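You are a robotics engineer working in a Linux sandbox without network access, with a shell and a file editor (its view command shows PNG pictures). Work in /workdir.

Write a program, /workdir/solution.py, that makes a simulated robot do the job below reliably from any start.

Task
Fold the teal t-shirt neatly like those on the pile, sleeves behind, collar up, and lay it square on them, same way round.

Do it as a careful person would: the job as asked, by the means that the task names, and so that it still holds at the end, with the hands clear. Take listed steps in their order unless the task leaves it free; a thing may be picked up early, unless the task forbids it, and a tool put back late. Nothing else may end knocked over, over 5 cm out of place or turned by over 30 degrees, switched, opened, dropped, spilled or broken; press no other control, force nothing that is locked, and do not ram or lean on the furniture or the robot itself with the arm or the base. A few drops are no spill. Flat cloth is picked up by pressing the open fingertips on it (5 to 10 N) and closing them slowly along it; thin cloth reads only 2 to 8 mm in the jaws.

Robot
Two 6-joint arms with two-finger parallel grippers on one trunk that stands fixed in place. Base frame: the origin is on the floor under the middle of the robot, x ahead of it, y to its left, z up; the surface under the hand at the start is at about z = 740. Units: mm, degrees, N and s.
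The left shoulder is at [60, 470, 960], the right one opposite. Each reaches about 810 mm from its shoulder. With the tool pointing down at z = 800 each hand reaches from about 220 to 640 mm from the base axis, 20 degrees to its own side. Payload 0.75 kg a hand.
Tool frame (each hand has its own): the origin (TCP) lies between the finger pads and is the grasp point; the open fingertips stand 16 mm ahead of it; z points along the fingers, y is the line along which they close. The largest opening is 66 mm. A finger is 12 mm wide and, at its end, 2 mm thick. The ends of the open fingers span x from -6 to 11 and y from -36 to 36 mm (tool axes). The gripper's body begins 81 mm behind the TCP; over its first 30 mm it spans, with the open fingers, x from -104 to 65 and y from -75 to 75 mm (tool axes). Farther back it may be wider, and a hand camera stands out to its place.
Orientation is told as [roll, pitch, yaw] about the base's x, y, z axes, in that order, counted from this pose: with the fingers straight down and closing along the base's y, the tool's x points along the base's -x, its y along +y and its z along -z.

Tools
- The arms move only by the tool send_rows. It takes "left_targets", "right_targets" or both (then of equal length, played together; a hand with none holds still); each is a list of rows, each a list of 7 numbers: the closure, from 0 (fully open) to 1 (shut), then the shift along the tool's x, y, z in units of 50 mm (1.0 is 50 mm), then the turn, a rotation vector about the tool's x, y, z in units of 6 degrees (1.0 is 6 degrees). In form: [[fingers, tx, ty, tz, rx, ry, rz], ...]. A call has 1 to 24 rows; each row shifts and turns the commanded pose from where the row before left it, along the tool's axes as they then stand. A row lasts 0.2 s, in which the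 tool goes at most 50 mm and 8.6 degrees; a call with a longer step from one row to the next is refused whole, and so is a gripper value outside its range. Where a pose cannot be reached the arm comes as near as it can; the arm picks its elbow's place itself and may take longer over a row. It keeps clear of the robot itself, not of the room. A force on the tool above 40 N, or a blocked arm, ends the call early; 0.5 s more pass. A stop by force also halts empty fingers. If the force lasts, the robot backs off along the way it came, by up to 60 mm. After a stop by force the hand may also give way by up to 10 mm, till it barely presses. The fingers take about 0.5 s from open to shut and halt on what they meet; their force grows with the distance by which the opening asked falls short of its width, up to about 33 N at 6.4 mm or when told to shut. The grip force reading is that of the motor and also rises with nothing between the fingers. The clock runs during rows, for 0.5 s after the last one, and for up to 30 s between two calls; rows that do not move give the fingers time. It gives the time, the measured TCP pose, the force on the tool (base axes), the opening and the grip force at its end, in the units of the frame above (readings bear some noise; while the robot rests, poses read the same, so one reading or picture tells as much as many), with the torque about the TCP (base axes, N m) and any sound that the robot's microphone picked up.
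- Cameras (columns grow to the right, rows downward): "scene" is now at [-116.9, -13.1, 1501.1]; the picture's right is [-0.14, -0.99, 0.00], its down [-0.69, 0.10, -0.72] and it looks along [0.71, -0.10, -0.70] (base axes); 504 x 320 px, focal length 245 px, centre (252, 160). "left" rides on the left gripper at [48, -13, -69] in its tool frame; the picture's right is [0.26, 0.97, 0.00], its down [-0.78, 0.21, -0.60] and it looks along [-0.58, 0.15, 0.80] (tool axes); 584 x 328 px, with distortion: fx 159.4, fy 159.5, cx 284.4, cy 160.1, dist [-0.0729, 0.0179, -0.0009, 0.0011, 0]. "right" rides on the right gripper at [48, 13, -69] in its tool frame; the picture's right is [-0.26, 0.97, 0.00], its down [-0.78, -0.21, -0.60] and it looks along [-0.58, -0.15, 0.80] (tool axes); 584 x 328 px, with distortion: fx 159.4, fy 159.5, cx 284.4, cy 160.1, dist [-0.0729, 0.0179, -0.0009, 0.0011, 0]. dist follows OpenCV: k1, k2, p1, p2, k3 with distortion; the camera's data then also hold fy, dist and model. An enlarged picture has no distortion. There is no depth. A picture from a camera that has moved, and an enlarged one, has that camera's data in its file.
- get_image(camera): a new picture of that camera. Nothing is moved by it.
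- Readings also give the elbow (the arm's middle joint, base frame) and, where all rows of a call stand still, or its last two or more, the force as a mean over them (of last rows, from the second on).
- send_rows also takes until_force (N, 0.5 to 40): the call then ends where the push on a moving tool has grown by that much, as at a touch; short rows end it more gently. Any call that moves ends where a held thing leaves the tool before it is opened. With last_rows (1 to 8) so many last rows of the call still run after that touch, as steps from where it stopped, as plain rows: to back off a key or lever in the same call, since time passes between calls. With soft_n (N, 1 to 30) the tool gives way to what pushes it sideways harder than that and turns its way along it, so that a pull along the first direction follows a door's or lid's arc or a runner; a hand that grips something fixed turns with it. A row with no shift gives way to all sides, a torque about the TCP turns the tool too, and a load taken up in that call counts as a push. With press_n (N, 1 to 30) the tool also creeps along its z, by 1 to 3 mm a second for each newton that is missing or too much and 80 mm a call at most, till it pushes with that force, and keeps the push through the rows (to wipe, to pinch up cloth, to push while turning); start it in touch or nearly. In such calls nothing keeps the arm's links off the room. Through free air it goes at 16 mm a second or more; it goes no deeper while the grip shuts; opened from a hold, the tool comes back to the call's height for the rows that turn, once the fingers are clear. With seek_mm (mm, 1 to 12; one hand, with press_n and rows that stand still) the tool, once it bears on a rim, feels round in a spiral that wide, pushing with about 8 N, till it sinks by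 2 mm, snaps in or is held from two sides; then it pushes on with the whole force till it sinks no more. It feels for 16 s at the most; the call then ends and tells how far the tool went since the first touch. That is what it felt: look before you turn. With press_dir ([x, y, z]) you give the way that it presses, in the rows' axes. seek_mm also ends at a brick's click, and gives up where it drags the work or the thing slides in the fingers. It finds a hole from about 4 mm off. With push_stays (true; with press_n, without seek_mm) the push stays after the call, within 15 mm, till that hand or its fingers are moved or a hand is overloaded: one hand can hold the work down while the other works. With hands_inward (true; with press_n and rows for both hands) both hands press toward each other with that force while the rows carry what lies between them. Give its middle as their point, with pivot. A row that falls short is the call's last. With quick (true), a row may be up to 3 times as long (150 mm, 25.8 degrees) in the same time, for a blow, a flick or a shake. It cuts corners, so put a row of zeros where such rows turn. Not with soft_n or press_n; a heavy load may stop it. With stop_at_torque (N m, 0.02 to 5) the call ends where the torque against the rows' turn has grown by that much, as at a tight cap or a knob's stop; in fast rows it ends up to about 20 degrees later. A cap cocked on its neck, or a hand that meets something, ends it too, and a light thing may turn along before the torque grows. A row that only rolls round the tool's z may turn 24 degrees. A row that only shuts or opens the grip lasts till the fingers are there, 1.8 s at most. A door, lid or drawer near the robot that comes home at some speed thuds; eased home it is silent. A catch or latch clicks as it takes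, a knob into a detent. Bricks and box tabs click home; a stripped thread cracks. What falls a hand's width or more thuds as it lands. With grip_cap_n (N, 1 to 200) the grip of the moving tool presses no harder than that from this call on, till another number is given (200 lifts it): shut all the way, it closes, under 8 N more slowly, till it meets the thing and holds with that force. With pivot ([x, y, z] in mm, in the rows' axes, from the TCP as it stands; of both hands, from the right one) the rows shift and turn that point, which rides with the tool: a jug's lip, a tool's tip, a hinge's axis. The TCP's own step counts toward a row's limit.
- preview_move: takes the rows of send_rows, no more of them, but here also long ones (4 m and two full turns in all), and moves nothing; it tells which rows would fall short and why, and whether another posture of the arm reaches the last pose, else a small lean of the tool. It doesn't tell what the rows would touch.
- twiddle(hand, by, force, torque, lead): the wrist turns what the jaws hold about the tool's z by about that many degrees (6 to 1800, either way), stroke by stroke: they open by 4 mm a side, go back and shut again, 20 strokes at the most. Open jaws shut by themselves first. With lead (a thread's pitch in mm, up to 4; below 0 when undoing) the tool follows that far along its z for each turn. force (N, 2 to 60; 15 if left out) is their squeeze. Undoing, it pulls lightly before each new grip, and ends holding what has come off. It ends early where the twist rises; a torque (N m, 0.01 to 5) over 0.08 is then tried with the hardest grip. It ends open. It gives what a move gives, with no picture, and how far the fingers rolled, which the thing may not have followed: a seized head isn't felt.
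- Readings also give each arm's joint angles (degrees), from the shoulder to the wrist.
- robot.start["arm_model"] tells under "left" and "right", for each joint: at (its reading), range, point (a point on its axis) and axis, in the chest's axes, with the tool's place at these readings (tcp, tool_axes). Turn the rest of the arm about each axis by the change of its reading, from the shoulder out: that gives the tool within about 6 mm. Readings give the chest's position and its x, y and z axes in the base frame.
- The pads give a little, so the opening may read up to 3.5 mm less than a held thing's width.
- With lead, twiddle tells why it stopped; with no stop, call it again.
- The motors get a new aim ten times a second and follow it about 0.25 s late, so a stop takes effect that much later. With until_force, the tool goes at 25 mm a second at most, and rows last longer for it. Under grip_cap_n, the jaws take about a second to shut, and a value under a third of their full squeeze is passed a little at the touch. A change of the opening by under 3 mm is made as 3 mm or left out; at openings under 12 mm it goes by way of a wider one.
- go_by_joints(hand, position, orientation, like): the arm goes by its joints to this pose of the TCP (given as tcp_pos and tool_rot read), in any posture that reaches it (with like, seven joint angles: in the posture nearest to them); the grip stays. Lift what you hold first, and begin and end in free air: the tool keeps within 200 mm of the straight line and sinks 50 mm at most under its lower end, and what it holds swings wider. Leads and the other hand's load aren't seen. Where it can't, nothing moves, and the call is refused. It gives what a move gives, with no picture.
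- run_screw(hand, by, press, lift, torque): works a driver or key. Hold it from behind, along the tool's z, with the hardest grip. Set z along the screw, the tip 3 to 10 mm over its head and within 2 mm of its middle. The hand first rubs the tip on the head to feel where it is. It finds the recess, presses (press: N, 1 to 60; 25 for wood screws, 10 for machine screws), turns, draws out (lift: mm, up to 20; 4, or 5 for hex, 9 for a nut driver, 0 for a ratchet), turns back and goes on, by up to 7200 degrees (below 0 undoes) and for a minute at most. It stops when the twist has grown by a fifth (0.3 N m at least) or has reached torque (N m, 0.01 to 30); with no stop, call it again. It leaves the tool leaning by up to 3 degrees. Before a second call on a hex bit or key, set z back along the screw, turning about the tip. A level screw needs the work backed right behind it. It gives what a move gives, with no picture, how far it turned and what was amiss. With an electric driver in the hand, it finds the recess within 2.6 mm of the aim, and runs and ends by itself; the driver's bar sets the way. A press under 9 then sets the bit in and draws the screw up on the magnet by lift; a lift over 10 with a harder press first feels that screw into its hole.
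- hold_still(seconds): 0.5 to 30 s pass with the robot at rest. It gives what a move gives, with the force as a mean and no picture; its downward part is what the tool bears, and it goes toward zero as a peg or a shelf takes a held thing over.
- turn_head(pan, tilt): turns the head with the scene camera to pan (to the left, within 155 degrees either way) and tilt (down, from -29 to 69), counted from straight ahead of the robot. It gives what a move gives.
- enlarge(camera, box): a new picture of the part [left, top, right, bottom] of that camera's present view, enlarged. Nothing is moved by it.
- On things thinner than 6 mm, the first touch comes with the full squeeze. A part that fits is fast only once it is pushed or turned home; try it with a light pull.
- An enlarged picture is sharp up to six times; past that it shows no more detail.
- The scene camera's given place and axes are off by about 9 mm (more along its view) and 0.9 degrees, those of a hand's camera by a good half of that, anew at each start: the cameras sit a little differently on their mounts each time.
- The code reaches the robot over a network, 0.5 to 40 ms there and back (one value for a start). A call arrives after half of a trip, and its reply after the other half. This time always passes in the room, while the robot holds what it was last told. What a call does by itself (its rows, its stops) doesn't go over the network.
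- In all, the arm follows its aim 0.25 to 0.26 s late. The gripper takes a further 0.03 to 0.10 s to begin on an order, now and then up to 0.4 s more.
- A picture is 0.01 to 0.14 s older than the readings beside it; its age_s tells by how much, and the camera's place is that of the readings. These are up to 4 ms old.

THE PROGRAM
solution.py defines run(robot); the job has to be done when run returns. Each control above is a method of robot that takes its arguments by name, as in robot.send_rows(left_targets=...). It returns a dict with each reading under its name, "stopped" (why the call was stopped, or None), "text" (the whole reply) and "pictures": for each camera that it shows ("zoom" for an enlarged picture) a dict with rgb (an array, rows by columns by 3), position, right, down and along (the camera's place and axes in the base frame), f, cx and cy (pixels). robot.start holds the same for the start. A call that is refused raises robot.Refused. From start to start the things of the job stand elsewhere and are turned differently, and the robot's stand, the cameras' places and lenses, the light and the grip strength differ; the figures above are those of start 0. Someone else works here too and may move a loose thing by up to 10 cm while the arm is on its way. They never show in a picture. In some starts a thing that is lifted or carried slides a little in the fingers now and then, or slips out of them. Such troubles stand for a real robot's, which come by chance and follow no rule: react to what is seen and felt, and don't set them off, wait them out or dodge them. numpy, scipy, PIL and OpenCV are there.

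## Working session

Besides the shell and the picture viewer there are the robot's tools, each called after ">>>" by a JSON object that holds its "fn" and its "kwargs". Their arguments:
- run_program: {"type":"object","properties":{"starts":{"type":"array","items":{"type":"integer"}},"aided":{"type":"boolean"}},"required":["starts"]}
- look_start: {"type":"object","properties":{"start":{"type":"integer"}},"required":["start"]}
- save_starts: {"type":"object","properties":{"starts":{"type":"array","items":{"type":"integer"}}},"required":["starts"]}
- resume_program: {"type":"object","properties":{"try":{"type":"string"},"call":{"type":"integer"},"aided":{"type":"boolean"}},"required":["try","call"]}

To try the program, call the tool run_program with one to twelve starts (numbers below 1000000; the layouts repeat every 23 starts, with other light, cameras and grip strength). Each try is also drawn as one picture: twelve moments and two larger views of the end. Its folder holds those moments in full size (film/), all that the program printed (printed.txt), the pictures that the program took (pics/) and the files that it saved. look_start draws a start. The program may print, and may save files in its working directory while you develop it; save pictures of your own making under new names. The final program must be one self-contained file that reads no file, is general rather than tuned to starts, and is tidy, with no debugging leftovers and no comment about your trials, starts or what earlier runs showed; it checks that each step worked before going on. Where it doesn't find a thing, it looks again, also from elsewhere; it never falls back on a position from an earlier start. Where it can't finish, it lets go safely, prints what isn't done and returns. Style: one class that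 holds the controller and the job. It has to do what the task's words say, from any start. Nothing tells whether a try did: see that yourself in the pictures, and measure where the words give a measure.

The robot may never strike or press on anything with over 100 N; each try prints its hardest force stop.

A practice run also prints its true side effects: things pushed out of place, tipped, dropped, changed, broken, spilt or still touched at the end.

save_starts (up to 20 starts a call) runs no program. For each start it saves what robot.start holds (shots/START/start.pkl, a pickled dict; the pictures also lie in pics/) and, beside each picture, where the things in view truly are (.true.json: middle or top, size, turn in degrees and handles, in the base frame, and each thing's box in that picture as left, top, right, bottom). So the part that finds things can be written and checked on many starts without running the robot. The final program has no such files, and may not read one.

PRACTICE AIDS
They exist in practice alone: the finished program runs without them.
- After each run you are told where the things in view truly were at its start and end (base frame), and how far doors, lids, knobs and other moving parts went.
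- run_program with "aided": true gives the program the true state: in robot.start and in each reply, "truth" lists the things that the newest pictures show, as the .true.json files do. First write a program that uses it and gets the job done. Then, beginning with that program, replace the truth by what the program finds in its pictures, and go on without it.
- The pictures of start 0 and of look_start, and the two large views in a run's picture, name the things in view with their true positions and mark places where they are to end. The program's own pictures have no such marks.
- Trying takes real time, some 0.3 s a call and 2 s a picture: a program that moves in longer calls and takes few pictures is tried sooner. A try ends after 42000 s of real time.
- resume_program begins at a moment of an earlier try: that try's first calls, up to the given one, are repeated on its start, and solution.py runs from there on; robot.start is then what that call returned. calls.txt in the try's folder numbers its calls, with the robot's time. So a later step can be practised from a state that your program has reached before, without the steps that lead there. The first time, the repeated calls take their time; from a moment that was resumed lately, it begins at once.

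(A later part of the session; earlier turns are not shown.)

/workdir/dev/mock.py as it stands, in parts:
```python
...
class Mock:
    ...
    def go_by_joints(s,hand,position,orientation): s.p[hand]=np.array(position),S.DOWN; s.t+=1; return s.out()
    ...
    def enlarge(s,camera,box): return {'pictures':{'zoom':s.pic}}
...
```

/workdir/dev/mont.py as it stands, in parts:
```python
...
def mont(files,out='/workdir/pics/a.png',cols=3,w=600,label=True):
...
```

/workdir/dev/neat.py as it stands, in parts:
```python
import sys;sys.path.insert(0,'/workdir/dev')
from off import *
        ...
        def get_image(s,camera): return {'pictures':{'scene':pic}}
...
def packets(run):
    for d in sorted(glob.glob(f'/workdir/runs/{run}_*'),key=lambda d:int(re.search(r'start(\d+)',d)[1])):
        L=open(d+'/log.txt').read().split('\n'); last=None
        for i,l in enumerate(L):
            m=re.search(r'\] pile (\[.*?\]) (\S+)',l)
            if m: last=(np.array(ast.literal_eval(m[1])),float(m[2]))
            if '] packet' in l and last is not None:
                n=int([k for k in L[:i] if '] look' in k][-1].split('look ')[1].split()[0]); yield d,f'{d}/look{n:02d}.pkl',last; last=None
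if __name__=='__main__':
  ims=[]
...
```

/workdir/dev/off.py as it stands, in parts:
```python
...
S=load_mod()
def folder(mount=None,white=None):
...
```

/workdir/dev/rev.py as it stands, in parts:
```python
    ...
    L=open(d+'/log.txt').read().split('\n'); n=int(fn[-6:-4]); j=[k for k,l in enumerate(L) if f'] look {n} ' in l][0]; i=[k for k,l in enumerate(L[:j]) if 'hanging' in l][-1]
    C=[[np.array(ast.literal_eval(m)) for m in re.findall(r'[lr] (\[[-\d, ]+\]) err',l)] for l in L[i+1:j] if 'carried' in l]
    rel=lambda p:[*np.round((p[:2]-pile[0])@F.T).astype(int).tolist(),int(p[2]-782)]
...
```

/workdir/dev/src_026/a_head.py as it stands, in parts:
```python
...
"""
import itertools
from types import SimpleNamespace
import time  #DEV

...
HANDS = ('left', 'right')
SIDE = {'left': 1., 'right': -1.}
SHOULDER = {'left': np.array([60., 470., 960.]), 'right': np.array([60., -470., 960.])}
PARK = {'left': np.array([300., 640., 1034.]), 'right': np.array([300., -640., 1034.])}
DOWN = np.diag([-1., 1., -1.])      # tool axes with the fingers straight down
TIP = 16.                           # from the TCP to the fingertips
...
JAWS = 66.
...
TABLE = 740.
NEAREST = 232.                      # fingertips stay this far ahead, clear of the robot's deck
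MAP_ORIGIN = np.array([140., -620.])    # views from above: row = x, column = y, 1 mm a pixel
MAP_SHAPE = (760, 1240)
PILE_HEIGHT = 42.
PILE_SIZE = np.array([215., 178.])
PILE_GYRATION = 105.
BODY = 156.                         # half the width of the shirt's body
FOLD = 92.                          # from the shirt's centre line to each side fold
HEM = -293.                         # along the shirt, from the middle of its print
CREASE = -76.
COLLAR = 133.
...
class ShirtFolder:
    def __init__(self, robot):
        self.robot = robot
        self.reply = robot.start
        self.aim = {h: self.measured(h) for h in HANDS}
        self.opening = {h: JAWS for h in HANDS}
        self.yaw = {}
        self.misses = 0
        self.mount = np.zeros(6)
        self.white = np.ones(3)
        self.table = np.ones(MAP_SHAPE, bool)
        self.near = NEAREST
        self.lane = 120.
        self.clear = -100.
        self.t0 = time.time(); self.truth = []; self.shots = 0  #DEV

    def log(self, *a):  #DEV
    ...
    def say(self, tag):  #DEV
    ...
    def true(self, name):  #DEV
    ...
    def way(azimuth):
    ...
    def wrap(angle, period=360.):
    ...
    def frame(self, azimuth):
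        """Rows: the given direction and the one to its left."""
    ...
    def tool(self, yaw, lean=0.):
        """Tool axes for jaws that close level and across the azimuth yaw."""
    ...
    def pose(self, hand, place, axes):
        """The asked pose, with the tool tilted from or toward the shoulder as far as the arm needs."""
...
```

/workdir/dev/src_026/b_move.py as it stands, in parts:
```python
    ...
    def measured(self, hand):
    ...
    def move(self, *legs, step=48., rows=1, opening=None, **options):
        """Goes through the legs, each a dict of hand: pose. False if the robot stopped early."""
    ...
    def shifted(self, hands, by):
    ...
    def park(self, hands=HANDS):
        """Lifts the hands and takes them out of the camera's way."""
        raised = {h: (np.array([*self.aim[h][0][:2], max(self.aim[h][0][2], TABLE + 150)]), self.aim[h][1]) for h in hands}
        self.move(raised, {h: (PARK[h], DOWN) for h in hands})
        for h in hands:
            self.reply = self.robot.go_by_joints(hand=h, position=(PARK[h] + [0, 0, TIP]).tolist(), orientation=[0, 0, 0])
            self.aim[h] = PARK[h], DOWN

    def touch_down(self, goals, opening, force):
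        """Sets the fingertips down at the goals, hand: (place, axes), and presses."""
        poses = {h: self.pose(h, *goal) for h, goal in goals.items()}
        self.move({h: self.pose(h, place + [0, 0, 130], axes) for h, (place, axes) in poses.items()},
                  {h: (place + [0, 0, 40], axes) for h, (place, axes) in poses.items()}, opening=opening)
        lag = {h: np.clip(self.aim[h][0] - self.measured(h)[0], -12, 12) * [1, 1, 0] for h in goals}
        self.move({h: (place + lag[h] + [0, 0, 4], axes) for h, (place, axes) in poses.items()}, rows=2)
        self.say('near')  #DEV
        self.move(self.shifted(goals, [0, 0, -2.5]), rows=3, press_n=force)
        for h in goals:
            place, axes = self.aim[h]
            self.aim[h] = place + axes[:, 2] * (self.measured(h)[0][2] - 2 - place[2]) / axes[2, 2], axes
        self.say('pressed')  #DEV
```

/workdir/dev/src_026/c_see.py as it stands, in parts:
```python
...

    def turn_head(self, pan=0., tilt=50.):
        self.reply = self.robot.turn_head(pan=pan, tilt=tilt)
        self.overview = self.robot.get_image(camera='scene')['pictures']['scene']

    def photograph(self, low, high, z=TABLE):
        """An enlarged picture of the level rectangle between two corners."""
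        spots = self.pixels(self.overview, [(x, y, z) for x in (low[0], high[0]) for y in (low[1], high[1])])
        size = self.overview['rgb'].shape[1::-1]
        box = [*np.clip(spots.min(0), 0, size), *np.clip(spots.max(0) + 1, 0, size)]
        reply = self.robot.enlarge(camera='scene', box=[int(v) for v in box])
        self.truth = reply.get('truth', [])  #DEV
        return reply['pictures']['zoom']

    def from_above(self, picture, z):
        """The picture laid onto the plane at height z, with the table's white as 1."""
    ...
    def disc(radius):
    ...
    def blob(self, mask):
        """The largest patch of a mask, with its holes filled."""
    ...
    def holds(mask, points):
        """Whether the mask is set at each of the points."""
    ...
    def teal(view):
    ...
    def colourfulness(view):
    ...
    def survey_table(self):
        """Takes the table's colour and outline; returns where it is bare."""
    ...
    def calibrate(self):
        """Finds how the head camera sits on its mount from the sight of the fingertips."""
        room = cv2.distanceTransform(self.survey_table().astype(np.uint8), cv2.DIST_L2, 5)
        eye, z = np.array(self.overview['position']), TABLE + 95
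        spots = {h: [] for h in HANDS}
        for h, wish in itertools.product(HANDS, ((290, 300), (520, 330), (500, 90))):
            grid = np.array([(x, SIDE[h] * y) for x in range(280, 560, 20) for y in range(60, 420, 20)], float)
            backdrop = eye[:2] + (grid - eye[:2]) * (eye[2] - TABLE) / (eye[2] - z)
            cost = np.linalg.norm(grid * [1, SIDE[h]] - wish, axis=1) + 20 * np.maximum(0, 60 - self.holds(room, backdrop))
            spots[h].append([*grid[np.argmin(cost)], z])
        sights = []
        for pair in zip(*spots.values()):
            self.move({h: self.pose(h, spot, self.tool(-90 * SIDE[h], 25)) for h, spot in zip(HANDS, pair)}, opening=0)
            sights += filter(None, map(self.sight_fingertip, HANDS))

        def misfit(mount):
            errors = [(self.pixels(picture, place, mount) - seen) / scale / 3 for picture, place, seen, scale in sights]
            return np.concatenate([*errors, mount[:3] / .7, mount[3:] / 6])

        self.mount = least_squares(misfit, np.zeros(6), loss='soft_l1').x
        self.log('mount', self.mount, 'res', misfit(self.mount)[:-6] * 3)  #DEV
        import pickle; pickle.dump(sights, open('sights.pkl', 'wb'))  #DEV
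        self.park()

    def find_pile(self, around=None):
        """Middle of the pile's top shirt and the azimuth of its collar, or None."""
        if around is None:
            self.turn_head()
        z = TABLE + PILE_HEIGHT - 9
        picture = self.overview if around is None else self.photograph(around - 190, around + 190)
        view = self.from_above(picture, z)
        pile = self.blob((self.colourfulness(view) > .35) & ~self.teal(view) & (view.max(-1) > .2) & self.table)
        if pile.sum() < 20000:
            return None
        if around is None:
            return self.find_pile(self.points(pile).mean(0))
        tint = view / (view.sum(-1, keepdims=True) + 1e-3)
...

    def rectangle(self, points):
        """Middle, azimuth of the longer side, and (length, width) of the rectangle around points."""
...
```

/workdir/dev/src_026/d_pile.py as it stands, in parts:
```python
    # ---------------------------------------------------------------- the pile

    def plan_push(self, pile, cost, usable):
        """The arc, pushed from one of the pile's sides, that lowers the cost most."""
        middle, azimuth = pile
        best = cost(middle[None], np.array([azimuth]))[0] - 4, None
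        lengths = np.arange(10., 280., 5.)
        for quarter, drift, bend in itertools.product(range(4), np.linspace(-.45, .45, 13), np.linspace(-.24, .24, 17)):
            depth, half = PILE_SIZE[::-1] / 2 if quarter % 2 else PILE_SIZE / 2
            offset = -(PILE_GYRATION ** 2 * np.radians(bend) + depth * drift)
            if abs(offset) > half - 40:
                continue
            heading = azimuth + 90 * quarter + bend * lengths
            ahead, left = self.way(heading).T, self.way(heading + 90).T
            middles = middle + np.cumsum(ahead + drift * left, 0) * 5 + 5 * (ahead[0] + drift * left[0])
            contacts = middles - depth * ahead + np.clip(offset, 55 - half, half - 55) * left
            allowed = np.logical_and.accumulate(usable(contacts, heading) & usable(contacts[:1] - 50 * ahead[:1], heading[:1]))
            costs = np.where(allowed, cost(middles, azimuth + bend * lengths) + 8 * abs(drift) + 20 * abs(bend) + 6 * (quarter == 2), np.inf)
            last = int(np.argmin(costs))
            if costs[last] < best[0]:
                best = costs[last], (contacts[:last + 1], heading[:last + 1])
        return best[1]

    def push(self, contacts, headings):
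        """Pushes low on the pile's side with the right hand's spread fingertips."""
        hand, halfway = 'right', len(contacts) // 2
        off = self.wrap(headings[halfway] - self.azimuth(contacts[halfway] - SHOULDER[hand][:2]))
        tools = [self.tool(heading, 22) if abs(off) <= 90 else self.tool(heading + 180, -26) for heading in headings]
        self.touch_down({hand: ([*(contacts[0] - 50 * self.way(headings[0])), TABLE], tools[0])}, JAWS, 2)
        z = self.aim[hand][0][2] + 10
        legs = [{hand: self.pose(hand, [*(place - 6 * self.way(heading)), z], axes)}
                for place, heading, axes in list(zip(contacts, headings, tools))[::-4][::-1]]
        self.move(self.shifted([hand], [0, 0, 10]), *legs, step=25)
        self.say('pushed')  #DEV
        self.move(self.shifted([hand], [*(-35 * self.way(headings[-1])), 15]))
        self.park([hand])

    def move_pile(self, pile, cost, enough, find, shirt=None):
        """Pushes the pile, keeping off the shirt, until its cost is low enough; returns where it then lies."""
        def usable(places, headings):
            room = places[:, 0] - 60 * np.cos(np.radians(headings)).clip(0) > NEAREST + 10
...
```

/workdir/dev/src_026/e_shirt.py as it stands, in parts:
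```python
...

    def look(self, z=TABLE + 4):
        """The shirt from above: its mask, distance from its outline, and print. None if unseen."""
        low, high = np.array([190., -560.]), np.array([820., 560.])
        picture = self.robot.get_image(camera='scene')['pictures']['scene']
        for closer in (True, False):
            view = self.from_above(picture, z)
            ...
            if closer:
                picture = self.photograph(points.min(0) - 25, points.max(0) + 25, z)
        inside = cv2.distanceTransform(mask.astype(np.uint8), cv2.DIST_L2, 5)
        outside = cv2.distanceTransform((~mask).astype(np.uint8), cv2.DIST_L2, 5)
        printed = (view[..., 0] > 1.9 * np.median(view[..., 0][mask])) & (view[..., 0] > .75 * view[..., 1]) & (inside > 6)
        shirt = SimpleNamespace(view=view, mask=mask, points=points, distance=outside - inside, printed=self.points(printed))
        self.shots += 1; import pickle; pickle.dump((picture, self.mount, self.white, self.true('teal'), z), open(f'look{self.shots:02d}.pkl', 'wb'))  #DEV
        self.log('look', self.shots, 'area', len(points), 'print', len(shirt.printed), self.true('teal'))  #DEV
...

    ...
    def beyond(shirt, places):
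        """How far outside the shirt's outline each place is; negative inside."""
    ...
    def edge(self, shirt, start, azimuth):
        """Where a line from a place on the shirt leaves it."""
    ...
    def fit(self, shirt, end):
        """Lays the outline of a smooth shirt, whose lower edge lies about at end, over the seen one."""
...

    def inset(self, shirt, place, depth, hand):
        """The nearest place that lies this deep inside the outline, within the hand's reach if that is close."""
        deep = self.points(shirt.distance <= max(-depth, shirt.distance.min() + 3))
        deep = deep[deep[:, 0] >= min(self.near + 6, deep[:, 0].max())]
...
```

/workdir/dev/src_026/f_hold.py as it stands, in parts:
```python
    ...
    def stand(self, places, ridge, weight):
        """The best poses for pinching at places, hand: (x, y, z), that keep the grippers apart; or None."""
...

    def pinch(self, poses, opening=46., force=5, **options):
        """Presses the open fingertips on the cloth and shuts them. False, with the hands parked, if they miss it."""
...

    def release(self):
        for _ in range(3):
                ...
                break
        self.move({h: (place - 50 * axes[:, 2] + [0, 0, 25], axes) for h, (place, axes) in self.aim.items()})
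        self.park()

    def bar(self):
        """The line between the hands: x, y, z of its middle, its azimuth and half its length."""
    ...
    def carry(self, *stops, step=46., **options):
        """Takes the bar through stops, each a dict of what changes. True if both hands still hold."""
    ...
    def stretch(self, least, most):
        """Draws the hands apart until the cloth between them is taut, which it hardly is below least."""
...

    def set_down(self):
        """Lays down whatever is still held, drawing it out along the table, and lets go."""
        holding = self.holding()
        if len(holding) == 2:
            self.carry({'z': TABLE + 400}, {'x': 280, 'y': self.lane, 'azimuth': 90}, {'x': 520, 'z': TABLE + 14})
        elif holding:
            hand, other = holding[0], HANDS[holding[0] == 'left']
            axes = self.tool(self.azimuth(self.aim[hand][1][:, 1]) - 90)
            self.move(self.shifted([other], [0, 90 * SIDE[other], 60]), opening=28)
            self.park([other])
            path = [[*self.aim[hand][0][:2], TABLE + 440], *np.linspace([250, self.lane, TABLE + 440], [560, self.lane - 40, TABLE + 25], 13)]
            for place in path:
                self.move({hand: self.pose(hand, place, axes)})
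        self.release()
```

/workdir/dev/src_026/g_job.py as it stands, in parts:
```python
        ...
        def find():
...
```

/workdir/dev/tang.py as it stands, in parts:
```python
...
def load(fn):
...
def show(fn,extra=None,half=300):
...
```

```bash
cd /workdir && python3 - <<'P'
def sub(p,*pairs):
    s=open(p).read()
    for a,b in pairs:
        assert s.count(a)==1,(p,a[:60],s.count(a)); s=s.replace(a,b)
    open(p,'w').write(s)
def between(p,a,b,new):
    s=open(p).read(); i=s.index(a); j=s.index(b,i) if b else len(s); open(p,'w').write(s[:i]+new+s[j:])

sub('dev/src/a_head.py',
("PILE_SIZE = np.array([215., 178.])\nPILE_GYRATION = 105.\n","PILE_SIZE = np.array([229., 189.])\nPILE_GYRATION = 105.\nPACKET_LEVEL = TABLE + PILE_HEIGHT + 18     # where the folded shirt is widest when it lies on the pile\n"),
("FOLD = 92. ","FOLD = 90. "),
("MAP_ORIGIN =","HEAD_POSES = ((0., 50.), (-25., 55.), (25., 55.), (0., 62.))\nMAP_ORIGIN ="),
("""        self.yaw = {}
        self.misses = 0
        self.mount = np.zeros(6)
        self.white = np.ones(3)
        self.table = np.ones(MAP_SHAPE, bool)
        self.near = NEAREST
        self.lane = 120.
        self.clear = -100.
""","""        self.yaw = {}                   # of each holding hand, from the line between the hands
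        self.misses = 0
        self.ends = []                  # where the shirt was last let go, the newer tip first
        self.head = None
        self.overview = None
        self.mount = np.zeros(6)
        self.white = np.ones(3)
        self.table = np.ones(MAP_SHAPE, bool)
        self.near = NEAREST
        self.pile = None                # its middle and the azimuth of its collar
        self.home = None                # the same before it was first pushed
"""))

sub('dev/src/b_move.py',
("""        raised = {h: (np.array([*self.aim[h][0][:2], max(self.aim[h][0][2], TABLE + 150)]), self.aim[h][1]) for h in hands}
""","""        raised = {h: self.pose(h, np.maximum(self.aim[h][0], [-np.inf, -np.inf, TABLE + 150]), self.aim[h][1]) for h in hands}
"""),
("""            self.reply = self.robot.go_by_joints(hand=h, position=(PARK[h] + [0, 0, TIP]).tolist(), orientation=[0, 0, 0])
            self.aim[h] = PARK[h], DOWN
""","""            with suppress(self.robot.Refused):
                self.reply = self.robot.go_by_joints(hand=h, position=(PARK[h] + [0, 0, TIP]).tolist(), orientation=[0, 0, 0])
                self.aim[h] = PARK[h], DOWN
"""))
between('dev/src/b_move.py',"        self.move({h: (place + lag[h] + [0, 0, 4], axes)","        self.say('pressed')",
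"""        self.move({h: (place + lag[h] + [0, 0, 7], axes) for h, (place, axes) in poses.items()}, rows=3)
        self.say('near')  #DEV
        for _ in range(6):
            heights = {h: self.measured(h)[0][2] for h in goals}
            self.move(self.shifted(goals, [0, 0, -2.5]), rows=3, press_n=force)
            for h in goals:
                place, axes = self.aim[h]
                self.aim[h] = place + axes[:, 2] * (self.measured(h)[0][2] - 2 - place[2]) / axes[2, 2], axes
            if all(heights[h] - self.measured(h)[0][2] < 4 for h in goals):
                break
""")
sub('dev/src/a_head.py',("import itertools\n","import itertools\nfrom contextlib import suppress\n"))

between('dev/src/c_see.py',"    def turn_head(","    def photograph",
'''    def turn_head(self, pan, tilt):
        if (pan, tilt) != self.head:
            self.head, self.reply = (pan, tilt), self.robot.turn_head(pan=pan, tilt=tilt)
        self.overview = self.robot.get_image(camera='scene')['pictures']['scene']

''')
sub('dev/src/c_see.py',("""        room = cv2.distanceTransform(self.survey_table()""","""        self.turn_head(*HEAD_POSES[0])
        room = cv2.distanceTransform(self.survey_table()"""),
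("""        import pickle; pickle.dump(sights, open('sights.pkl', 'wb'))  #DEV
""",""))
between('dev/src/c_see.py',"    def find_pile(","    def rectangle",
'''    def search(self, name, colours, z):
        """A close view from above of the thing with these colours, and its mask. The head tries several angles."""
        for head in HEAD_POSES:
            self.turn_head(*head)
            points = self.points(self.blob(colours(self.from_above(self.overview, z)) & self.table))
            if len(points) > 8000:
                picture = self.photograph(points.min(0) - 35, points.max(0) + 35, z)
                self.picture = picture  #DEV
                view = self.from_above(picture, z)
                mask = self.blob(colours(view) & self.table)
                if mask.sum() > 8000:
                    return view, mask
        raise RuntimeError(f'{name} is not to be seen')

''')

open('dev/src/d_pile.py','w').write('''    # ---------------------------------------------------------------- the pile

    def find_pile(self):
        """Looks where the pile lies. A view in which it is partly hidden doesn't count."""
        view, pile = self.search('the pile', lambda view: (self.colourfulness(view) > .35) & ~self.teal(view) & (view.max(-1) > .2),
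                                 TABLE + PILE_HEIGHT - 9)
        tint = view / (view.sum(-1, keepdims=True) + 1e-3)
        alike = np.linalg.norm(tint - np.median(tint[pile], 0), axis=-1) < .12
        top = self.blob(alike & pile)
        middle, azimuth, size = self.rectangle(self.points(top))
        printed = self.points(top & ~alike)
        if len(printed) and (printed.mean(0) - middle) @ self.way(azimuth) > 0:
            azimuth = self.wrap(azimuth + 180)
        if self.pile is None or np.abs(size + 9 - PILE_SIZE).max() < 16:
            self.pile = middle + 5 * self.way(azimuth), azimuth
        self.log('pile', self.pile[0], self.pile[1], size, self.true('red'), self.true('blue'))  #DEV

    def on_pile(self, places):
        """Places as lengths along and across the pile, from its middle."""
        return (places - self.pile[0]) @ self.frame(self.pile[1]).T

    def ground(self, place):
        """The place with the height of what the shirt lies on there."""
        return np.append(place, TABLE + PILE_HEIGHT * np.all(np.abs(self.on_pile(place)) < PILE_SIZE / 2 + 15))

    def lane(self, half=145.):
        """The y at which a shirt that is held twice this wide stays clear of the pile."""
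        return max(60., self.pile[0][1] + np.abs(self.frame(self.pile[1])[:, 1]) @ PILE_SIZE / 2 + 32 + max(half, 145))

    def plan_push(self, cost, usable):
        """The arc, pushed from one of the pile's sides, that lowers the cost most: contacts, headings, and the pile after it."""
        middle, azimuth = self.pile
        best = cost(middle[None], np.array([azimuth]))[0] - 4, None
        lengths = np.arange(10., 280., 5.)
        for quarter, drift, bend in itertools.product(range(4), np.linspace(-.15, .15, 7), np.linspace(-.24, .24, 25)):
            depth, half = PILE_SIZE[::-1] / 2 if quarter % 2 else PILE_SIZE / 2
            offset = -(PILE_GYRATION ** 2 * np.radians(bend) + depth * drift)
            if abs(offset) > half - 45:
                continue
            turns = azimuth + bend * lengths
            headings = turns + 90 * quarter
            ahead, left = self.way(headings).T, self.way(headings + 90).T
            middles = middle + np.cumsum(ahead + drift * left, 0) * 5 + 5 * (ahead[0] + drift * left[0])
            contacts = middles - (depth + 7) * ahead + np.clip(offset, 60 - half, half - 60) * left
            allowed = np.logical_and.accumulate(usable(contacts, headings) & usable(contacts[:1] - 38 * ahead[:1], headings[:1]))
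            costs = np.where(allowed, cost(middles, turns) + 20 * abs(drift) + 20 * abs(bend) + 6 * (quarter == 2), np.inf)
            last = int(np.argmin(costs))
            if costs[last] < best[0]:
                best = costs[last], (contacts[:last + 1], headings[:last + 1], (middles[last], turns[last]))
        return best[1]

    def push(self, contacts, headings):
        """Pushes low on the pile's side with the right hand's spread fingertips."""
        hand, halfway = 'right', len(contacts) // 2
        off = self.wrap(headings[halfway] - self.azimuth(contacts[halfway] - SHOULDER[hand][:2]))
        tools = [self.tool(heading, 22) if abs(off) <= 90 else self.tool(heading + 180, -26) for heading in headings]
        self.touch_down({hand: ([*(contacts[0] - 38 * self.way(headings[0])), TABLE], tools[0])}, JAWS, 2)
        z = self.aim[hand][0][2] + 10
        legs = [{hand: self.pose(hand, [*place, z], axes)} for place, axes in list(zip(contacts, tools))[::-4][::-1]]
        self.move(self.shifted([hand], [0, 0, 10]), *legs, step=25)
        self.say('pushed')  #DEV
        self.move({hand: self.pose(hand, self.aim[hand][0] + [*(-35 * self.way(headings[-1])), 15], tools[-1])})
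        self.park([hand])

    def move_pile(self, cost, enough, find, shirt):
        """Pushes the pile, keeping off the shirt, until it lies well enough; returns the number of pushes."""
        def usable(places, headings):
            room = places[:, 0] - 50 * np.cos(np.radians(headings)).clip(0) > NEAREST + 10
            reach = np.linalg.norm(places - SHOULDER['right'][:2], axis=1)
            free = True if shirt is None else self.beyond(shirt, places) > 45
            return room & free & (reach < 640) & (reach > 190) & self.holds(self.table, places)

        for pushes in range(6):
            plan = None if enough(*self.pile) else self.plan_push(cost, usable)
            if plan is None:
                return pushes
            self.home = self.home or self.pile
            contacts, headings, self.pile = plan
            self.log('push', contacts[0], contacts[-1], headings[0], headings[-1], *self.pile)  #DEV
            self.push(contacts, headings)
            find()
        return 6

    def out_of_reach(self, middles, azimuths):
        """By how much a pile lies too far off for folding a shirt onto it with both hands."""
        def at(along, across):
            return middles + along * self.way(azimuths).T + across * self.way(azimuths + 90).T

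        return np.max([np.linalg.norm(at(-90, -113) - SHOULDER['left'][:2], axis=-1) - 790,
                       np.linalg.norm(at(72, 78) - SHOULDER['right'][:2], axis=-1) - 705,
                       self.near - at(-90, 78)[..., 0], 3 * (np.abs(self.wrap(azimuths + 25)) - 35)], 0)

    def displacement(self, middles, azimuths):
        middle, azimuth = self.home or self.pile
        return np.hypot(np.linalg.norm(middles - middle, axis=-1), 1.6 * self.wrap(azimuths - azimuth))

    def fetch_pile(self, shirt):
        """Pushes the pile up beside the shirt, where both hands reach all of it. True if it was pushed."""
        rim = np.array([(along, across) for along in (-1, -.5, 0, .5, 1) for across in (-1, 1)]) * PILE_SIZE / 2

        def cost(middles, azimuths):
            rims = middles + rim[:, :1, None] * self.way(azimuths).T + rim[:, 1:, None] * self.way(azimuths + 90).T
            room = self.beyond(shirt, rims.reshape(-1, 2)).reshape(len(rim), -1).min(0)
            return (np.maximum(0, self.out_of_reach(middles, azimuths) + 20) + 2 * np.maximum(0, 20 - room)
                    + .1 * self.displacement(middles, azimuths))

        self.find_pile()
        pushes = self.move_pile(cost, lambda *pile: self.out_of_reach(*pile) < 0, self.find_pile, shirt)
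        if self.out_of_reach(*self.pile) > 25:
            raise RuntimeError('the pile cannot be brought within reach of both hands')
        return pushes > 0

    def return_pile(self, find, shirt=None):
        """Pushes the pile back to where it lay. True if it is there."""
        self.move_pile(self.displacement, lambda *pile: self.displacement(*pile) < 24, find, shirt)
        return self.displacement(*self.pile) < 42

''')

between('dev/src/e_shirt.py',"    def look(","        inside = cv2",
'''    def look(self, z=TABLE + 4):
        """The shirt from above: its points, the distance from its outline, and the points of its print."""
        view, mask = self.search('the teal t-shirt', self.teal, z)
        points = self.points(mask)
''')
sub('dev/src/e_shirt.py',("pickle.dump((picture,","pickle.dump((self.picture,"),
("shirt = SimpleNamespace(view=view, mask=mask, points=points, distance=outside - inside, printed=self.points(printed))",
 "shirt = SimpleNamespace(view=view, mask=mask, points=points, distance=outside - inside, print_mask=printed,\n                                printed=self.points(printed), front_up=printed.sum() > 2500)"),
("    def inset(self, shirt, place, depth, hand):\n        \"\"\"The nearest place that lies this deep inside the outline, within the hand's reach if that is close.\"\"\"\n        deep = self.points(shirt.distance <= max(-depth, shirt.distance.min() + 3))",
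 "    def depth(self):\n        \"\"\"How far from an edge to pinch; it varies after a miss.\"\"\"\n        return 17 + self.misses % 3 * 5\n\n    def inset(self, shirt, place, hand):\n        \"\"\"The nearest place deep enough inside the outline to pinch, within the hand's reach if that is close.\"\"\"\n        deep = self.points(shirt.distance <= max(-self.depth(), shirt.distance.min() + 3))"))
open('dev/src/e_shirt.py','a').write('''    def packet(self):
        """The shirt on the pile, with the middle and azimuth of the rectangle around it."""
        packet = self.look(PACKET_LEVEL)
        packet.middle, azimuth, _ = self.rectangle(packet.points)
        packet.azimuth = self.pile[1] + self.wrap(azimuth - self.pile[1], 90)
        self.log('packet', packet.middle, packet.azimuth, self.true('red'), self.true('blue'))  #DEV
        return packet

    def faults(self, packet):
        """What is wrong with the shirt as it lies on the pile."""
        placed = self.on_pile(packet.points)
        points, printed = ((places - packet.middle) @ self.frame(packet.azimuth).T for places in (packet.points, packet.printed))
        size = np.ptp(points, axis=0)
        sides = [[self.edge(packet, packet.middle + step * self.way(packet.azimuth + turn + 90), packet.azimuth + turn)
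                  for step in range(-70, 71, 10)] for turn in (90, 180, 270)]
        sticking_out = max(size[turn % 180 // 90] / 2 - np.median((side - packet.middle) @ self.way(packet.azimuth + turn))
                           for turn, side in zip((90, 180, 270), sides))
        shade = np.log(cv2.GaussianBlur(packet.view[..., 2], (0, 0), 2) + 1e-3)
        plain = (packet.distance < -16) & (cv2.dilate(packet.print_mask.astype(np.uint8), self.disc(14)) == 0)
        wrinkles = np.abs(shade - cv2.GaussianBlur(shade, (0, 0), 6))[plain].mean()
        checks = {'its size is not that of the pile': np.abs(size - PILE_SIZE).max() > 23,
                  'its edges are off those of the pile': np.abs([placed.max(0) - PILE_SIZE / 2, placed.min(0) + PILE_SIZE / 2]).max() > 22,
                  'it is not square': len(points) < .83 * size.prod() or abs(packet.azimuth - self.pile[1]) > 9,
                  'a part sticks out': sticking_out > 15,
                  'it is wrinkled': wrinkles > .0225,
                  'its front is not in the middle on top': len(printed) < 2800 or np.abs(printed.mean(0) - [-25, 0]).max() > 21}
        self.log('faults', size, 'edges', placed.min(0) + PILE_SIZE / 2, placed.max(0) - PILE_SIZE / 2, 'fill', 100 * len(points) / size.prod(), 'out', sticking_out, 'wr', wrinkles * 1000, 'print', len(printed), printed.mean(0), [k for k, v in checks.items() if v])  #DEV
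        return [fault for fault, found in checks.items() if found]

''')

between('dev/src/f_hold.py',"    def pinch(","    def release",
'''    def pinch(self, poses, apart=0.):
        """Presses the open fingertips on the cloth and shuts them. False, with the hands parked, if they miss it.

        A leaning hand tends to skid as it shuts, so it is drawn back a little; both can be drawn apart as well.
        """
        self.log('pinch', *[np.r_[p[:2], self.azimuth(a[:, 1]) - 90, np.degrees(np.arccos(min(1, -a[2, 2])))] for p, a in poses.values()])  #DEV
        self.touch_down(poses, 46, 6)
        outward = apart * self.way(self.bar()[3])
        shut = {h: (self.aim[h][0] + [*(SIDE[h] * outward - 9 * axes[:2, 2]), -1], self.aim[h][1]) for h, (_, axes) in poses.items()}
        for _ in range(3):
            if self.move(shut, opening=0, press_n=6):
                break
        self.say('pinched')  #DEV
        self.move(self.shifted(poses, [0, 0, 4]), rows=3)
        self.say('eased')  #DEV
        self.yaw = {h: self.azimuth(axes[:, 1]) - 90 - self.bar()[3] for h, (_, axes) in poses.items()}
        if len(self.holding()) == len(poses):
            return True
        self.misses += 1
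        self.release()
        return False

''')
sub('dev/src/f_hold.py',("""        self.move({h: (place - 50 * axes[:, 2] + [0, 0, 25], axes) for h, (place, axes) in self.aim.items()})
        self.park()
""","""        self.move({h: self.pose(h, place - 50 * axes[:, 2] + [0, 0, 25], axes) for h, (place, axes) in self.aim.items()})
        self.park()
        self.ends = []
"""))
between('dev/src/f_hold.py',"    def set_down(",None,
'''    def set_down(self):
        """Lays down whatever is still held, drawing it out along the table, and lets go."""
        holding = self.holding()
        if len(holding) == 2:
            self.carry({'z': TABLE + 400}, {'x': 280, 'y': self.lane(), 'azimuth': 90}, {'x': 520, 'z': TABLE + 14})
        elif holding:
            hand, other = holding[0], HANDS[holding[0] == 'left']
            place, axes = self.aim[hand][0], self.tool(self.azimuth(self.aim[hand][1][:, 1]) - 90)
            self.move(self.shifted([other], [0, 90 * SIDE[other], 60]), opening=28)
            self.park([other])
            path = np.vstack([np.linspace(place, [*place[:2], TABLE + 480], 7)[1:],
                              np.linspace([*place[:2], TABLE + 480], [320, 170, TABLE + 480], 7)[1:],
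                              np.linspace([320, 170, TABLE + 440], [520, self.lane() - 60, TABLE + 30], 12)])
            self.move(*[{hand: self.pose(hand, place, axes)} for place in path])
        self.release()

    def let_go(self, laid):
        """Lets go where the hands are if the shirt was laid, else sets it down first."""
        if laid:
            self.release()
        else:
            self.set_down()
        return laid

''')

open('dev/src/g_job.py','w').write('''    # ---------------------------------------------------------------- shaking the shirt out

    def pairs(self, shirt, flat):
        """Places for both hands to hang the shirt by, the most promising first, each pair with its kind.

        Hung by its hem or by its sleeves a shirt falls smooth. Where neither shows, one end of the last
        hold is paired with a tip that then hung free, which leads from corner to corner.
        """
        def either_way(*places):
            return [(dict(zip(hands, places)), 'tips') for hands in (HANDS, HANDS[::-1])]

        def outermost(direction):
            return shirt.points[np.argmax(shirt.points @ direction)]

        ahead, left = self.frame(flat.azimuth)
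        if flat.mean < 9 and flat.end < HEM + 18:
            hem = [flat.origin + flat.end * ahead + SIDE[h] * BODY * (left if shirt.front_up else -left) for h in HANDS]
            yield dict(zip(HANDS, hem)), 'hem'
            yield dict(zip(HANDS[::-1], hem)), 'crossed hem'
        if flat.mean < 9 and flat.end < HEM + 90:
            yield from either_way(outermost(.3 * ahead + left), outermost(.3 * ahead - left))
        hem = [outermost([-1, SIDE[h]]) for h in HANDS]
        straight = np.abs(self.beyond(shirt, np.linspace(*hem, 12))).max() < 22
        if straight and abs(np.linalg.norm(hem[0] - hem[1]) - 2 * BODY) < 45 and len(shirt.points) > 80000:
            yield dict(zip(HANDS, hem)), 'hem'
        tips = self.tips(shirt)
        if self.ends:
            aside = np.abs((tips[:, :2] - self.ends[0]) @ self.way(self.azimuth(self.ends[1] - self.ends[0]) + 90))
            for tip, end in itertools.product(tips[np.argsort(-aside - 3 * tips[:, 2])][:2, :2], self.ends):
                if min(np.linalg.norm(tip - self.ends, axis=1)) > 90:
                    yield from either_way(tip, end)
        tips = tips[tips[:, 2] > 8]
        if len(tips) < 2:
            tips = np.array([[*outermost(self.way(azimuth)), 0] for azimuth in range(0, 360, 15)])
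        apart = np.linalg.norm(tips[:, None, :2] - tips[:, :2], axis=-1) + tips[:, 2] + tips[:, 2:]
        yield from either_way(*tips[list(np.unravel_index(np.argmax(apart), apart.shape)), :2])

    def grasp(self, shirt, pair, kind):
        """Poses for pinching the shirt just inside a pair of places, or None."""
        places = {h: self.ground(self.inset(shirt, place, h)) for h, place in pair.items()}
        across = places['left'] - places['right']
        if across[1] < -60 or np.linalg.norm(across) < 120:
            return None
        return self.stand(places, self.azimuth(across) - 90 * (kind != 'tips'), .4)

    def pull(self, shirt, pair):
        """Pulls the one of two places that is worse to get at toward where its hand reaches well."""
        places = dict(zip(HANDS, sorted(pair.values(), key=lambda place: -place[1])))
        needy = max(HANDS, key=lambda h: np.linalg.norm(places[h] - SHOULDER[h][:2]))
        goal = np.array([400, self.lane() + (160 if needy == 'left' else -90)])
        for place in np.linspace(places[needy], goal, 12):
            hand = min(HANDS, key=lambda h: np.linalg.norm(place - SHOULDER[h][:2]))
            place = self.ground(self.inset(shirt, place, hand))
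            poses = self.stand({hand: place}, 0, 0)
            if poses:
                by = goal - place[:2]
                by *= min(1, 130 / np.linalg.norm(by))
                if self.pinch(poses):
                    self.move(*[{hand: self.pose(hand, place + [*share * by, height], poses[hand][1])}
                                for share, height in ((.2, 30), (.5, 35), (.8, 30), (1, 14))], step=30)
                    self.release()
                return

    def hang(self, poses, kind):
        """Pinches the shirt, hangs it up and stretches it. False, with the hands parked, if that fails."""
        if not self.pinch(poses):
            return False
        raised = {'x': 380, 'y': self.lane(), 'z': TABLE + 440, 'azimuth': 90, 'half': self.bar()[4] + 4}
        if self.carry({'x': 400, 'z': TABLE + 220}, raised) and self.stretch(*((210, 260) if kind == 'tips' else (130, 156))):
            return True
        return self.let_go(False)

    def lay_out(self, away):
        """Draws the hanging shirt out over the table, away from the robot or toward it. True if that went well."""
        half = self.bar()[4] - 3
        drop = float(np.interp(half, [160, 215], [395, 285]))
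        y = self.lane(half)
        if away:
            first, last = 200, min(300 + drop, 60 + np.sqrt(705 ** 2 - (y - half + 470) ** 2))
        else:
            first, last = min(700, 60 + np.sqrt(750 ** 2 - (y - half + 470) ** 2)), self.near + 32
        ahead = np.sign(last - first)
        return (self.carry({'x': first, 'y': y, 'z': TABLE + drop + 35, 'half': half})
                and self.carry({'z': TABLE + drop + 5}, {'x': last - 35 * ahead, 'z': TABLE + 30}, {'x': last, 'z': TABLE + 10}))

    def change_hands(self):
        """Sets the held hem down crosswise and hangs the shirt up again with each hand at the other's corner."""
        y = max(-40, self.lane() - 135)
        laid = self.carry({'x': 400, 'y': 190, 'z': TABLE + 400, 'azimuth': 0, 'half': self.bar()[4] - 3},
                          {'z': TABLE + 190 - y}, {'y': y + 30, 'z': TABLE + 30}, {'y': y, 'z': TABLE + 10})
        pair = {h: self.aim[other][0][:2] for h, other in zip(HANDS, HANDS[::-1])}
        poses = self.let_go(laid) and self.grasp(self.look(), pair, 'hem')
        return poses and self.hang(poses, 'hem')

    def shake_out(self, shirt, flat):
        """Takes the shirt a step nearer to lying smooth, with its front up and its collar far."""
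        for pair, kind in self.pairs(shirt, flat):
            poses = self.grasp(shirt, pair, kind)
            if poses:
                break
        else:
            self.pull(shirt, pair)
            return
        self.log('shake', kind, pair, len(self.ends))  #DEV
        if self.hang(poses, kind) and (kind != 'crossed hem' or self.change_hands()):
            laid = self.lay_out(away=kind == 'tips')
            ends = [self.aim[h][0][:2] for h in pair]
            self.ends = ends if self.let_go(laid) else []

    def take_off(self):
        """Lifts the shirt off the pile by its collar end and sets it down on the table."""
        place = self.inset(self.look(PACKET_LEVEL - 8), self.pile[0] + 100 * self.way(self.pile[1]), 'right')
        poses = self.stand({'right': self.ground(place)}, self.pile[1], .2)
        if poses and self.pinch(poses):
            self.set_down()

    # ---------------------------------------------------------------- folding

    def crease_grasp(self, shirt, flat):
        """Poses at both ends of the cross crease; None unless the shirt lies smooth, front up and collar far."""
        if not (shirt.front_up and abs(flat.azimuth) < 20 and flat.mean < 5.5 and flat.worst < 22 and flat.end < HEM + 18):
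            return None
        ahead, left = self.frame(flat.azimuth)
        below = flat.origin + (CREASE - 30) * ahead         # clear of the sleeves
        places = {h: self.edge(shirt, below, flat.azimuth + 90 * SIDE[h]) + 30 * ahead - (self.depth() + 1) * SIDE[h] * left for h in HANDS}
        return self.stand({h: np.append(place, TABLE) for h, place in places.items()}, flat.azimuth + 90, 1)

    def fold_across(self, poses):
        """Hangs the shirt from its middle and lays it down with the hem half under and the collar to the right."""
        if self.pinch(poses):
            self.let_go(self.carry({'z': TABLE + 120}, {'x': 420, 'y': 50, 'z': TABLE + 290, 'azimuth': 70})
                        and self.stretch(138, 160)
                        and self.carry({'x': 418, 'y': -110, 'azimuth': 0, 'z': TABLE + 275, 'half': self.bar()[4] - 3})
                        and self.carry({'z': TABLE + 215}, {'y': -20, 'z': TABLE + 172}, {'y': 150, 'z': TABLE + 40},
                                       {'y': 195, 'z': TABLE + 12}, step=35))

    def side_grasp(self, shirt, halved):
        """Poses at both ends of the left fold line; None unless the shirt lies neatly halved with its collar to the right."""
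        if not (shirt.front_up and abs(halved.azimuth + 90) < 20 and halved.mean < 4.5 and halved.worst < 22 and abs(halved.end - CREASE) < 26):
            return None
        ahead, left = self.frame(halved.azimuth)
        line = halved.origin + FOLD * left
        places = {'left': self.edge(shirt, line, halved.azimuth + 180) + (self.depth() - 1) * ahead,
                  'right': line + (COLLAR - 29 - self.depth()) * ahead}
        return self.stand({h: np.append(place, TABLE) for h, place in places.items()}, halved.azimuth, 1.5)

    def fold_onto_pile(self, poses, halved):
        """Hangs the halved shirt from its left fold line and lays it on the pile with both sides under. True if it did."""
        left, right = (poses[h][0][:2] for h in HANDS)
        along = ((left + right) / 2 - halved.origin) @ self.way(halved.azimuth) - (COLLAR + halved.end) / 2 + 10
        half = np.linalg.norm(left - right) / 2

        def over(across, height):
            middle, azimuth = self.pile
            return dict(zip('xy', middle + np.array([along, across]) @ self.frame(azimuth)),
                        z=TABLE + PILE_HEIGHT + height, azimuth=azimuth + 180)

        if not self.pinch(poses, apart=3):
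            return False
        held = self.carry({'x': 460, 'z': TABLE + 150}, {'x': 420, 'y': 100, 'z': TABLE + 375})
        if self.variant:
            held = held and self.stretch(half + 2, half + 14) and self.carry({'half': self.bar()[4] + 3})
        else:
            self.aim = {h: (np.append(self.measured(h)[0][:2], place[2]), axes) for h, (place, axes) in self.aim.items()}
            held = held and self.carry({'half': half + 10}, step=15)
        self.truth = self.robot.enlarge(camera='scene', box=[170, 70, 300, 200]).get('truth', []); self.log('hanging', half, self.true('teal'))  #DEV
        self.find_pile()
        return self.let_go(held and self.out_of_reach(*self.pile) < 30
                           and self.carry(over(75, 330))
                           and self.carry(over(58, 308), over(-48, 218), step=25)
                           and self.carry(over(-113, 150), step=25)
                           and self.carry(over(-60, 124), over(15, 56), step=25)
                           and self.carry(over(32, 42), over(75, 22), step=25))

    def fold(self):
        """Works the shirt from however it lies until it is laid on the pile, looking before each step."""
        for _ in range(24):
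            shirt = self.look()
            if self.beyond(shirt, self.pile[0]) < 50:
                self.take_off()
                continue
            halved, flat = self.fit(shirt, CREASE), self.fit(shirt, HEM)
            if poses := self.side_grasp(shirt, halved):
                if not self.fetch_pile(shirt) and self.fold_onto_pile(poses, halved):
                    return
            elif poses := self.crease_grasp(shirt, flat):
                self.fold_across(poses)
            else:
                self.find_pile()
                self.shake_out(shirt, flat)
        raise RuntimeError('the t-shirt could not be folded')

    # ---------------------------------------------------------------- the job

    def job(self):
        """Folds the shirt, again if it comes out badly, and puts the pile back. Returns what is left wrong."""
        self.park()
        self.calibrate()
        self.find_pile()
        for _ in range(4):
            self.fold()
            packet = self.packet()
            faults = self.faults(packet)
            if not faults:
                break
        offset, turn = self.frame(packet.azimuth) @ (self.pile[0] - packet.middle), self.pile[1] - packet.azimuth

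        def follow_pile():
            seen = self.packet()
            self.pile = seen.middle + offset @ self.frame(seen.azimuth), seen.azimuth + turn

        back = self.return_pile(follow_pile)
        return [f'the t-shirt is on the pile, but {fault}' for fault in faults] + ['the pile is not back in its place'] * (not back)

    def run(self):
        self.variant = int(self.robot.start['left_tcp_pos'][0] * 10) // 4 % 2; self.log('variant', self.variant)  #DEV
        try:
            undone = self.job()
        except (RuntimeError, self.robot.Refused) as trouble:
            undone = [str(trouble)]
            with suppress(RuntimeError, self.robot.Refused):
                self.set_down()
                if self.home:
                    self.return_pile(self.find_pile, self.look())
        for what in undone:
            print('Not done:', what)
''')
P
sh dev/build.sh; python3 - <<'P'
import pickle,glob
for s in range(20):
    try: st=pickle.load(open(f'/workdir/shots/{s}/start.pkl','rb')); print(s,int(st['left_tcp_pos'][0]*10)//4%2,end=' | ')
    except Exception as e: pass
P
```

```text
893 solution.py
0 0 | 1 0 | 2 0 | 3 1 | 4 1 | 5 0 | 6 1 | 7 1 | 8 0 | 9 1 | 10 1 | 11 0 | 12 0 | 13 0 | 14 1 | 15 1 | 16 0 | 17 0 | 18 0 | 19 0 | 
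```

```bash
cd /workdir && cat > dev/decide.py <<'P'
import sys;sys.path.insert(0,'/workdir/dev')
from neat import *
import tang,time
def shirt_of(fn):
    pic,mount,white,T,z=pickle.load(open(fn,'rb')); f=folder(mount,white)
    f.photograph=lambda *a,**k:pic; f.overview=pic; f.turn_head=lambda *a,**k:None
    cwd=os.getcwd(); os.chdir('/tmp'); sh=f.look(z); os.chdir(cwd); return f,sh,T,z
def looks(run,starts=None):
  for d in sorted(glob.glob(f'/workdir/runs/{run}_*'),key=lambda d:int(re.search(r'start(\d+)',d)[1])):
    s=int(re.search(r'start(\d+)',d)[1])
    if starts and s not in starts: continue
    ends=[];pile=None
    for l in open(d+'/log.txt'):
        m=re.search(r'\] pile (\[.*?\]) (\S+)',l)
        if m: pile=(np.array(ast.literal_eval(m[1])),float(m[2]))
        if '] carried' in l: ends=[np.array(ast.literal_eval(m)[:2],float) for m in re.findall(r'[lr] (\[[-\d, ]+\]) err',l)]
        m=re.search(r'\] look (\d+)',l)
        if m: yield s,f'{d}/look{int(m[1]):02d}.pkl',pile,ends; ends=[]
if __name__=='__main__':
  ims=[]; last=None
  for s,fn,pile,ends in looks(sys.argv[1],[int(v) for v in sys.argv[2].split(',')] if len(sys.argv)>2 else None):
    f,sh,T,z=shirt_of(fn); f.pile=pile; f.ends=ends
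    if z>770: continue
    t=time.time(); halved,flat=f.fit(sh,S.CREASE),f.fit(sh,S.HEM); poses=f.side_grasp(sh,halved); kind='S'
    if not poses: poses=f.crease_grasp(sh,flat); kind='X'
    if not poses:
        for pair,kind in f.pairs(sh,flat):
            poses=f.grasp(sh,pair,kind)
            if poses: break
        else: kind='pull'
    if s!=last: print(f'\n{s}:',end=' '); last=s
    print(kind+('' if time.time()-t<3 else f'({time.time()-t:.0f}s)'),end=', ')
    if len(sys.argv)>2:
        def extra(im,px):
            for h,(p,a) in (poses or {}).items(): cv2.line(im,px(p[:2]-23*a[:2,1]),px(p[:2]+23*a[:2,1]),(0,255,0) if h=='left' else (0,255,255),4)
        im=tang.show(fn,extra); cv2.putText(im,kind,(4,50),0,.9,(0,0,255),2); ims.append(im)
  if ims: mont(ims,cols=6,w=280)
P
python3 dev/decide.py 026; python3 dev/decide.py 025; python3 dev/decide.py 026 3,16
```

```text
0: pull, hem, X, S, S, 
1: tips, hem, X, S, S, 
2: tips, hem, X, S, S, 
3: tips, tips, tips, tips, tips, tips, tips, tips, tips, tips, tips, tips, tips, 
6: tips, hem, X, S, S, 
7: pull, hem, X, S, S, 
9: pull, hem, X, S, S, 
10: pull, tips, hem, X, tips, 
13: tips, hem, X, S, S, 
14: tips, hem, X, S, S, 
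15: tips, tips, X, S, S, 
16: tips, tips, tips, tips, tips, tips, tips, tips, crossed hem, tips, tips, tips, tips, tips, 
0: pull, hem, X, S, S, 
1: tips, hem, X, S, S, 
2: tips, tips, tips, hem, tips, hem, hem, 
3: tips, hem, X, tips, tips, 
6: tips, tips, tips, hem, tips, hem, tips, 
7: pull, hem, X, S, S, 
9: pull, tips, tips, hem, crossed hem, crossed hem, crossed hem, 
10: pull, pull, pull, pull, pull, pull, pull, 
13: tips, hem, X, tips, tips, 
14: tips, tips, tips, tips, tips, hem, tips, 
15: tips, hem, X, tips, tips, 
16: tips, hem, X, pull, pull, tips, 
3: tips, tips, tips, tips, tips, tips, tips, tips, tips, tips, tips, tips, tips, 
16: tips, tips, tips, tips, tips, tips, tips, tips, crossed hem, tips, tips, tips, tips, tips, 
```

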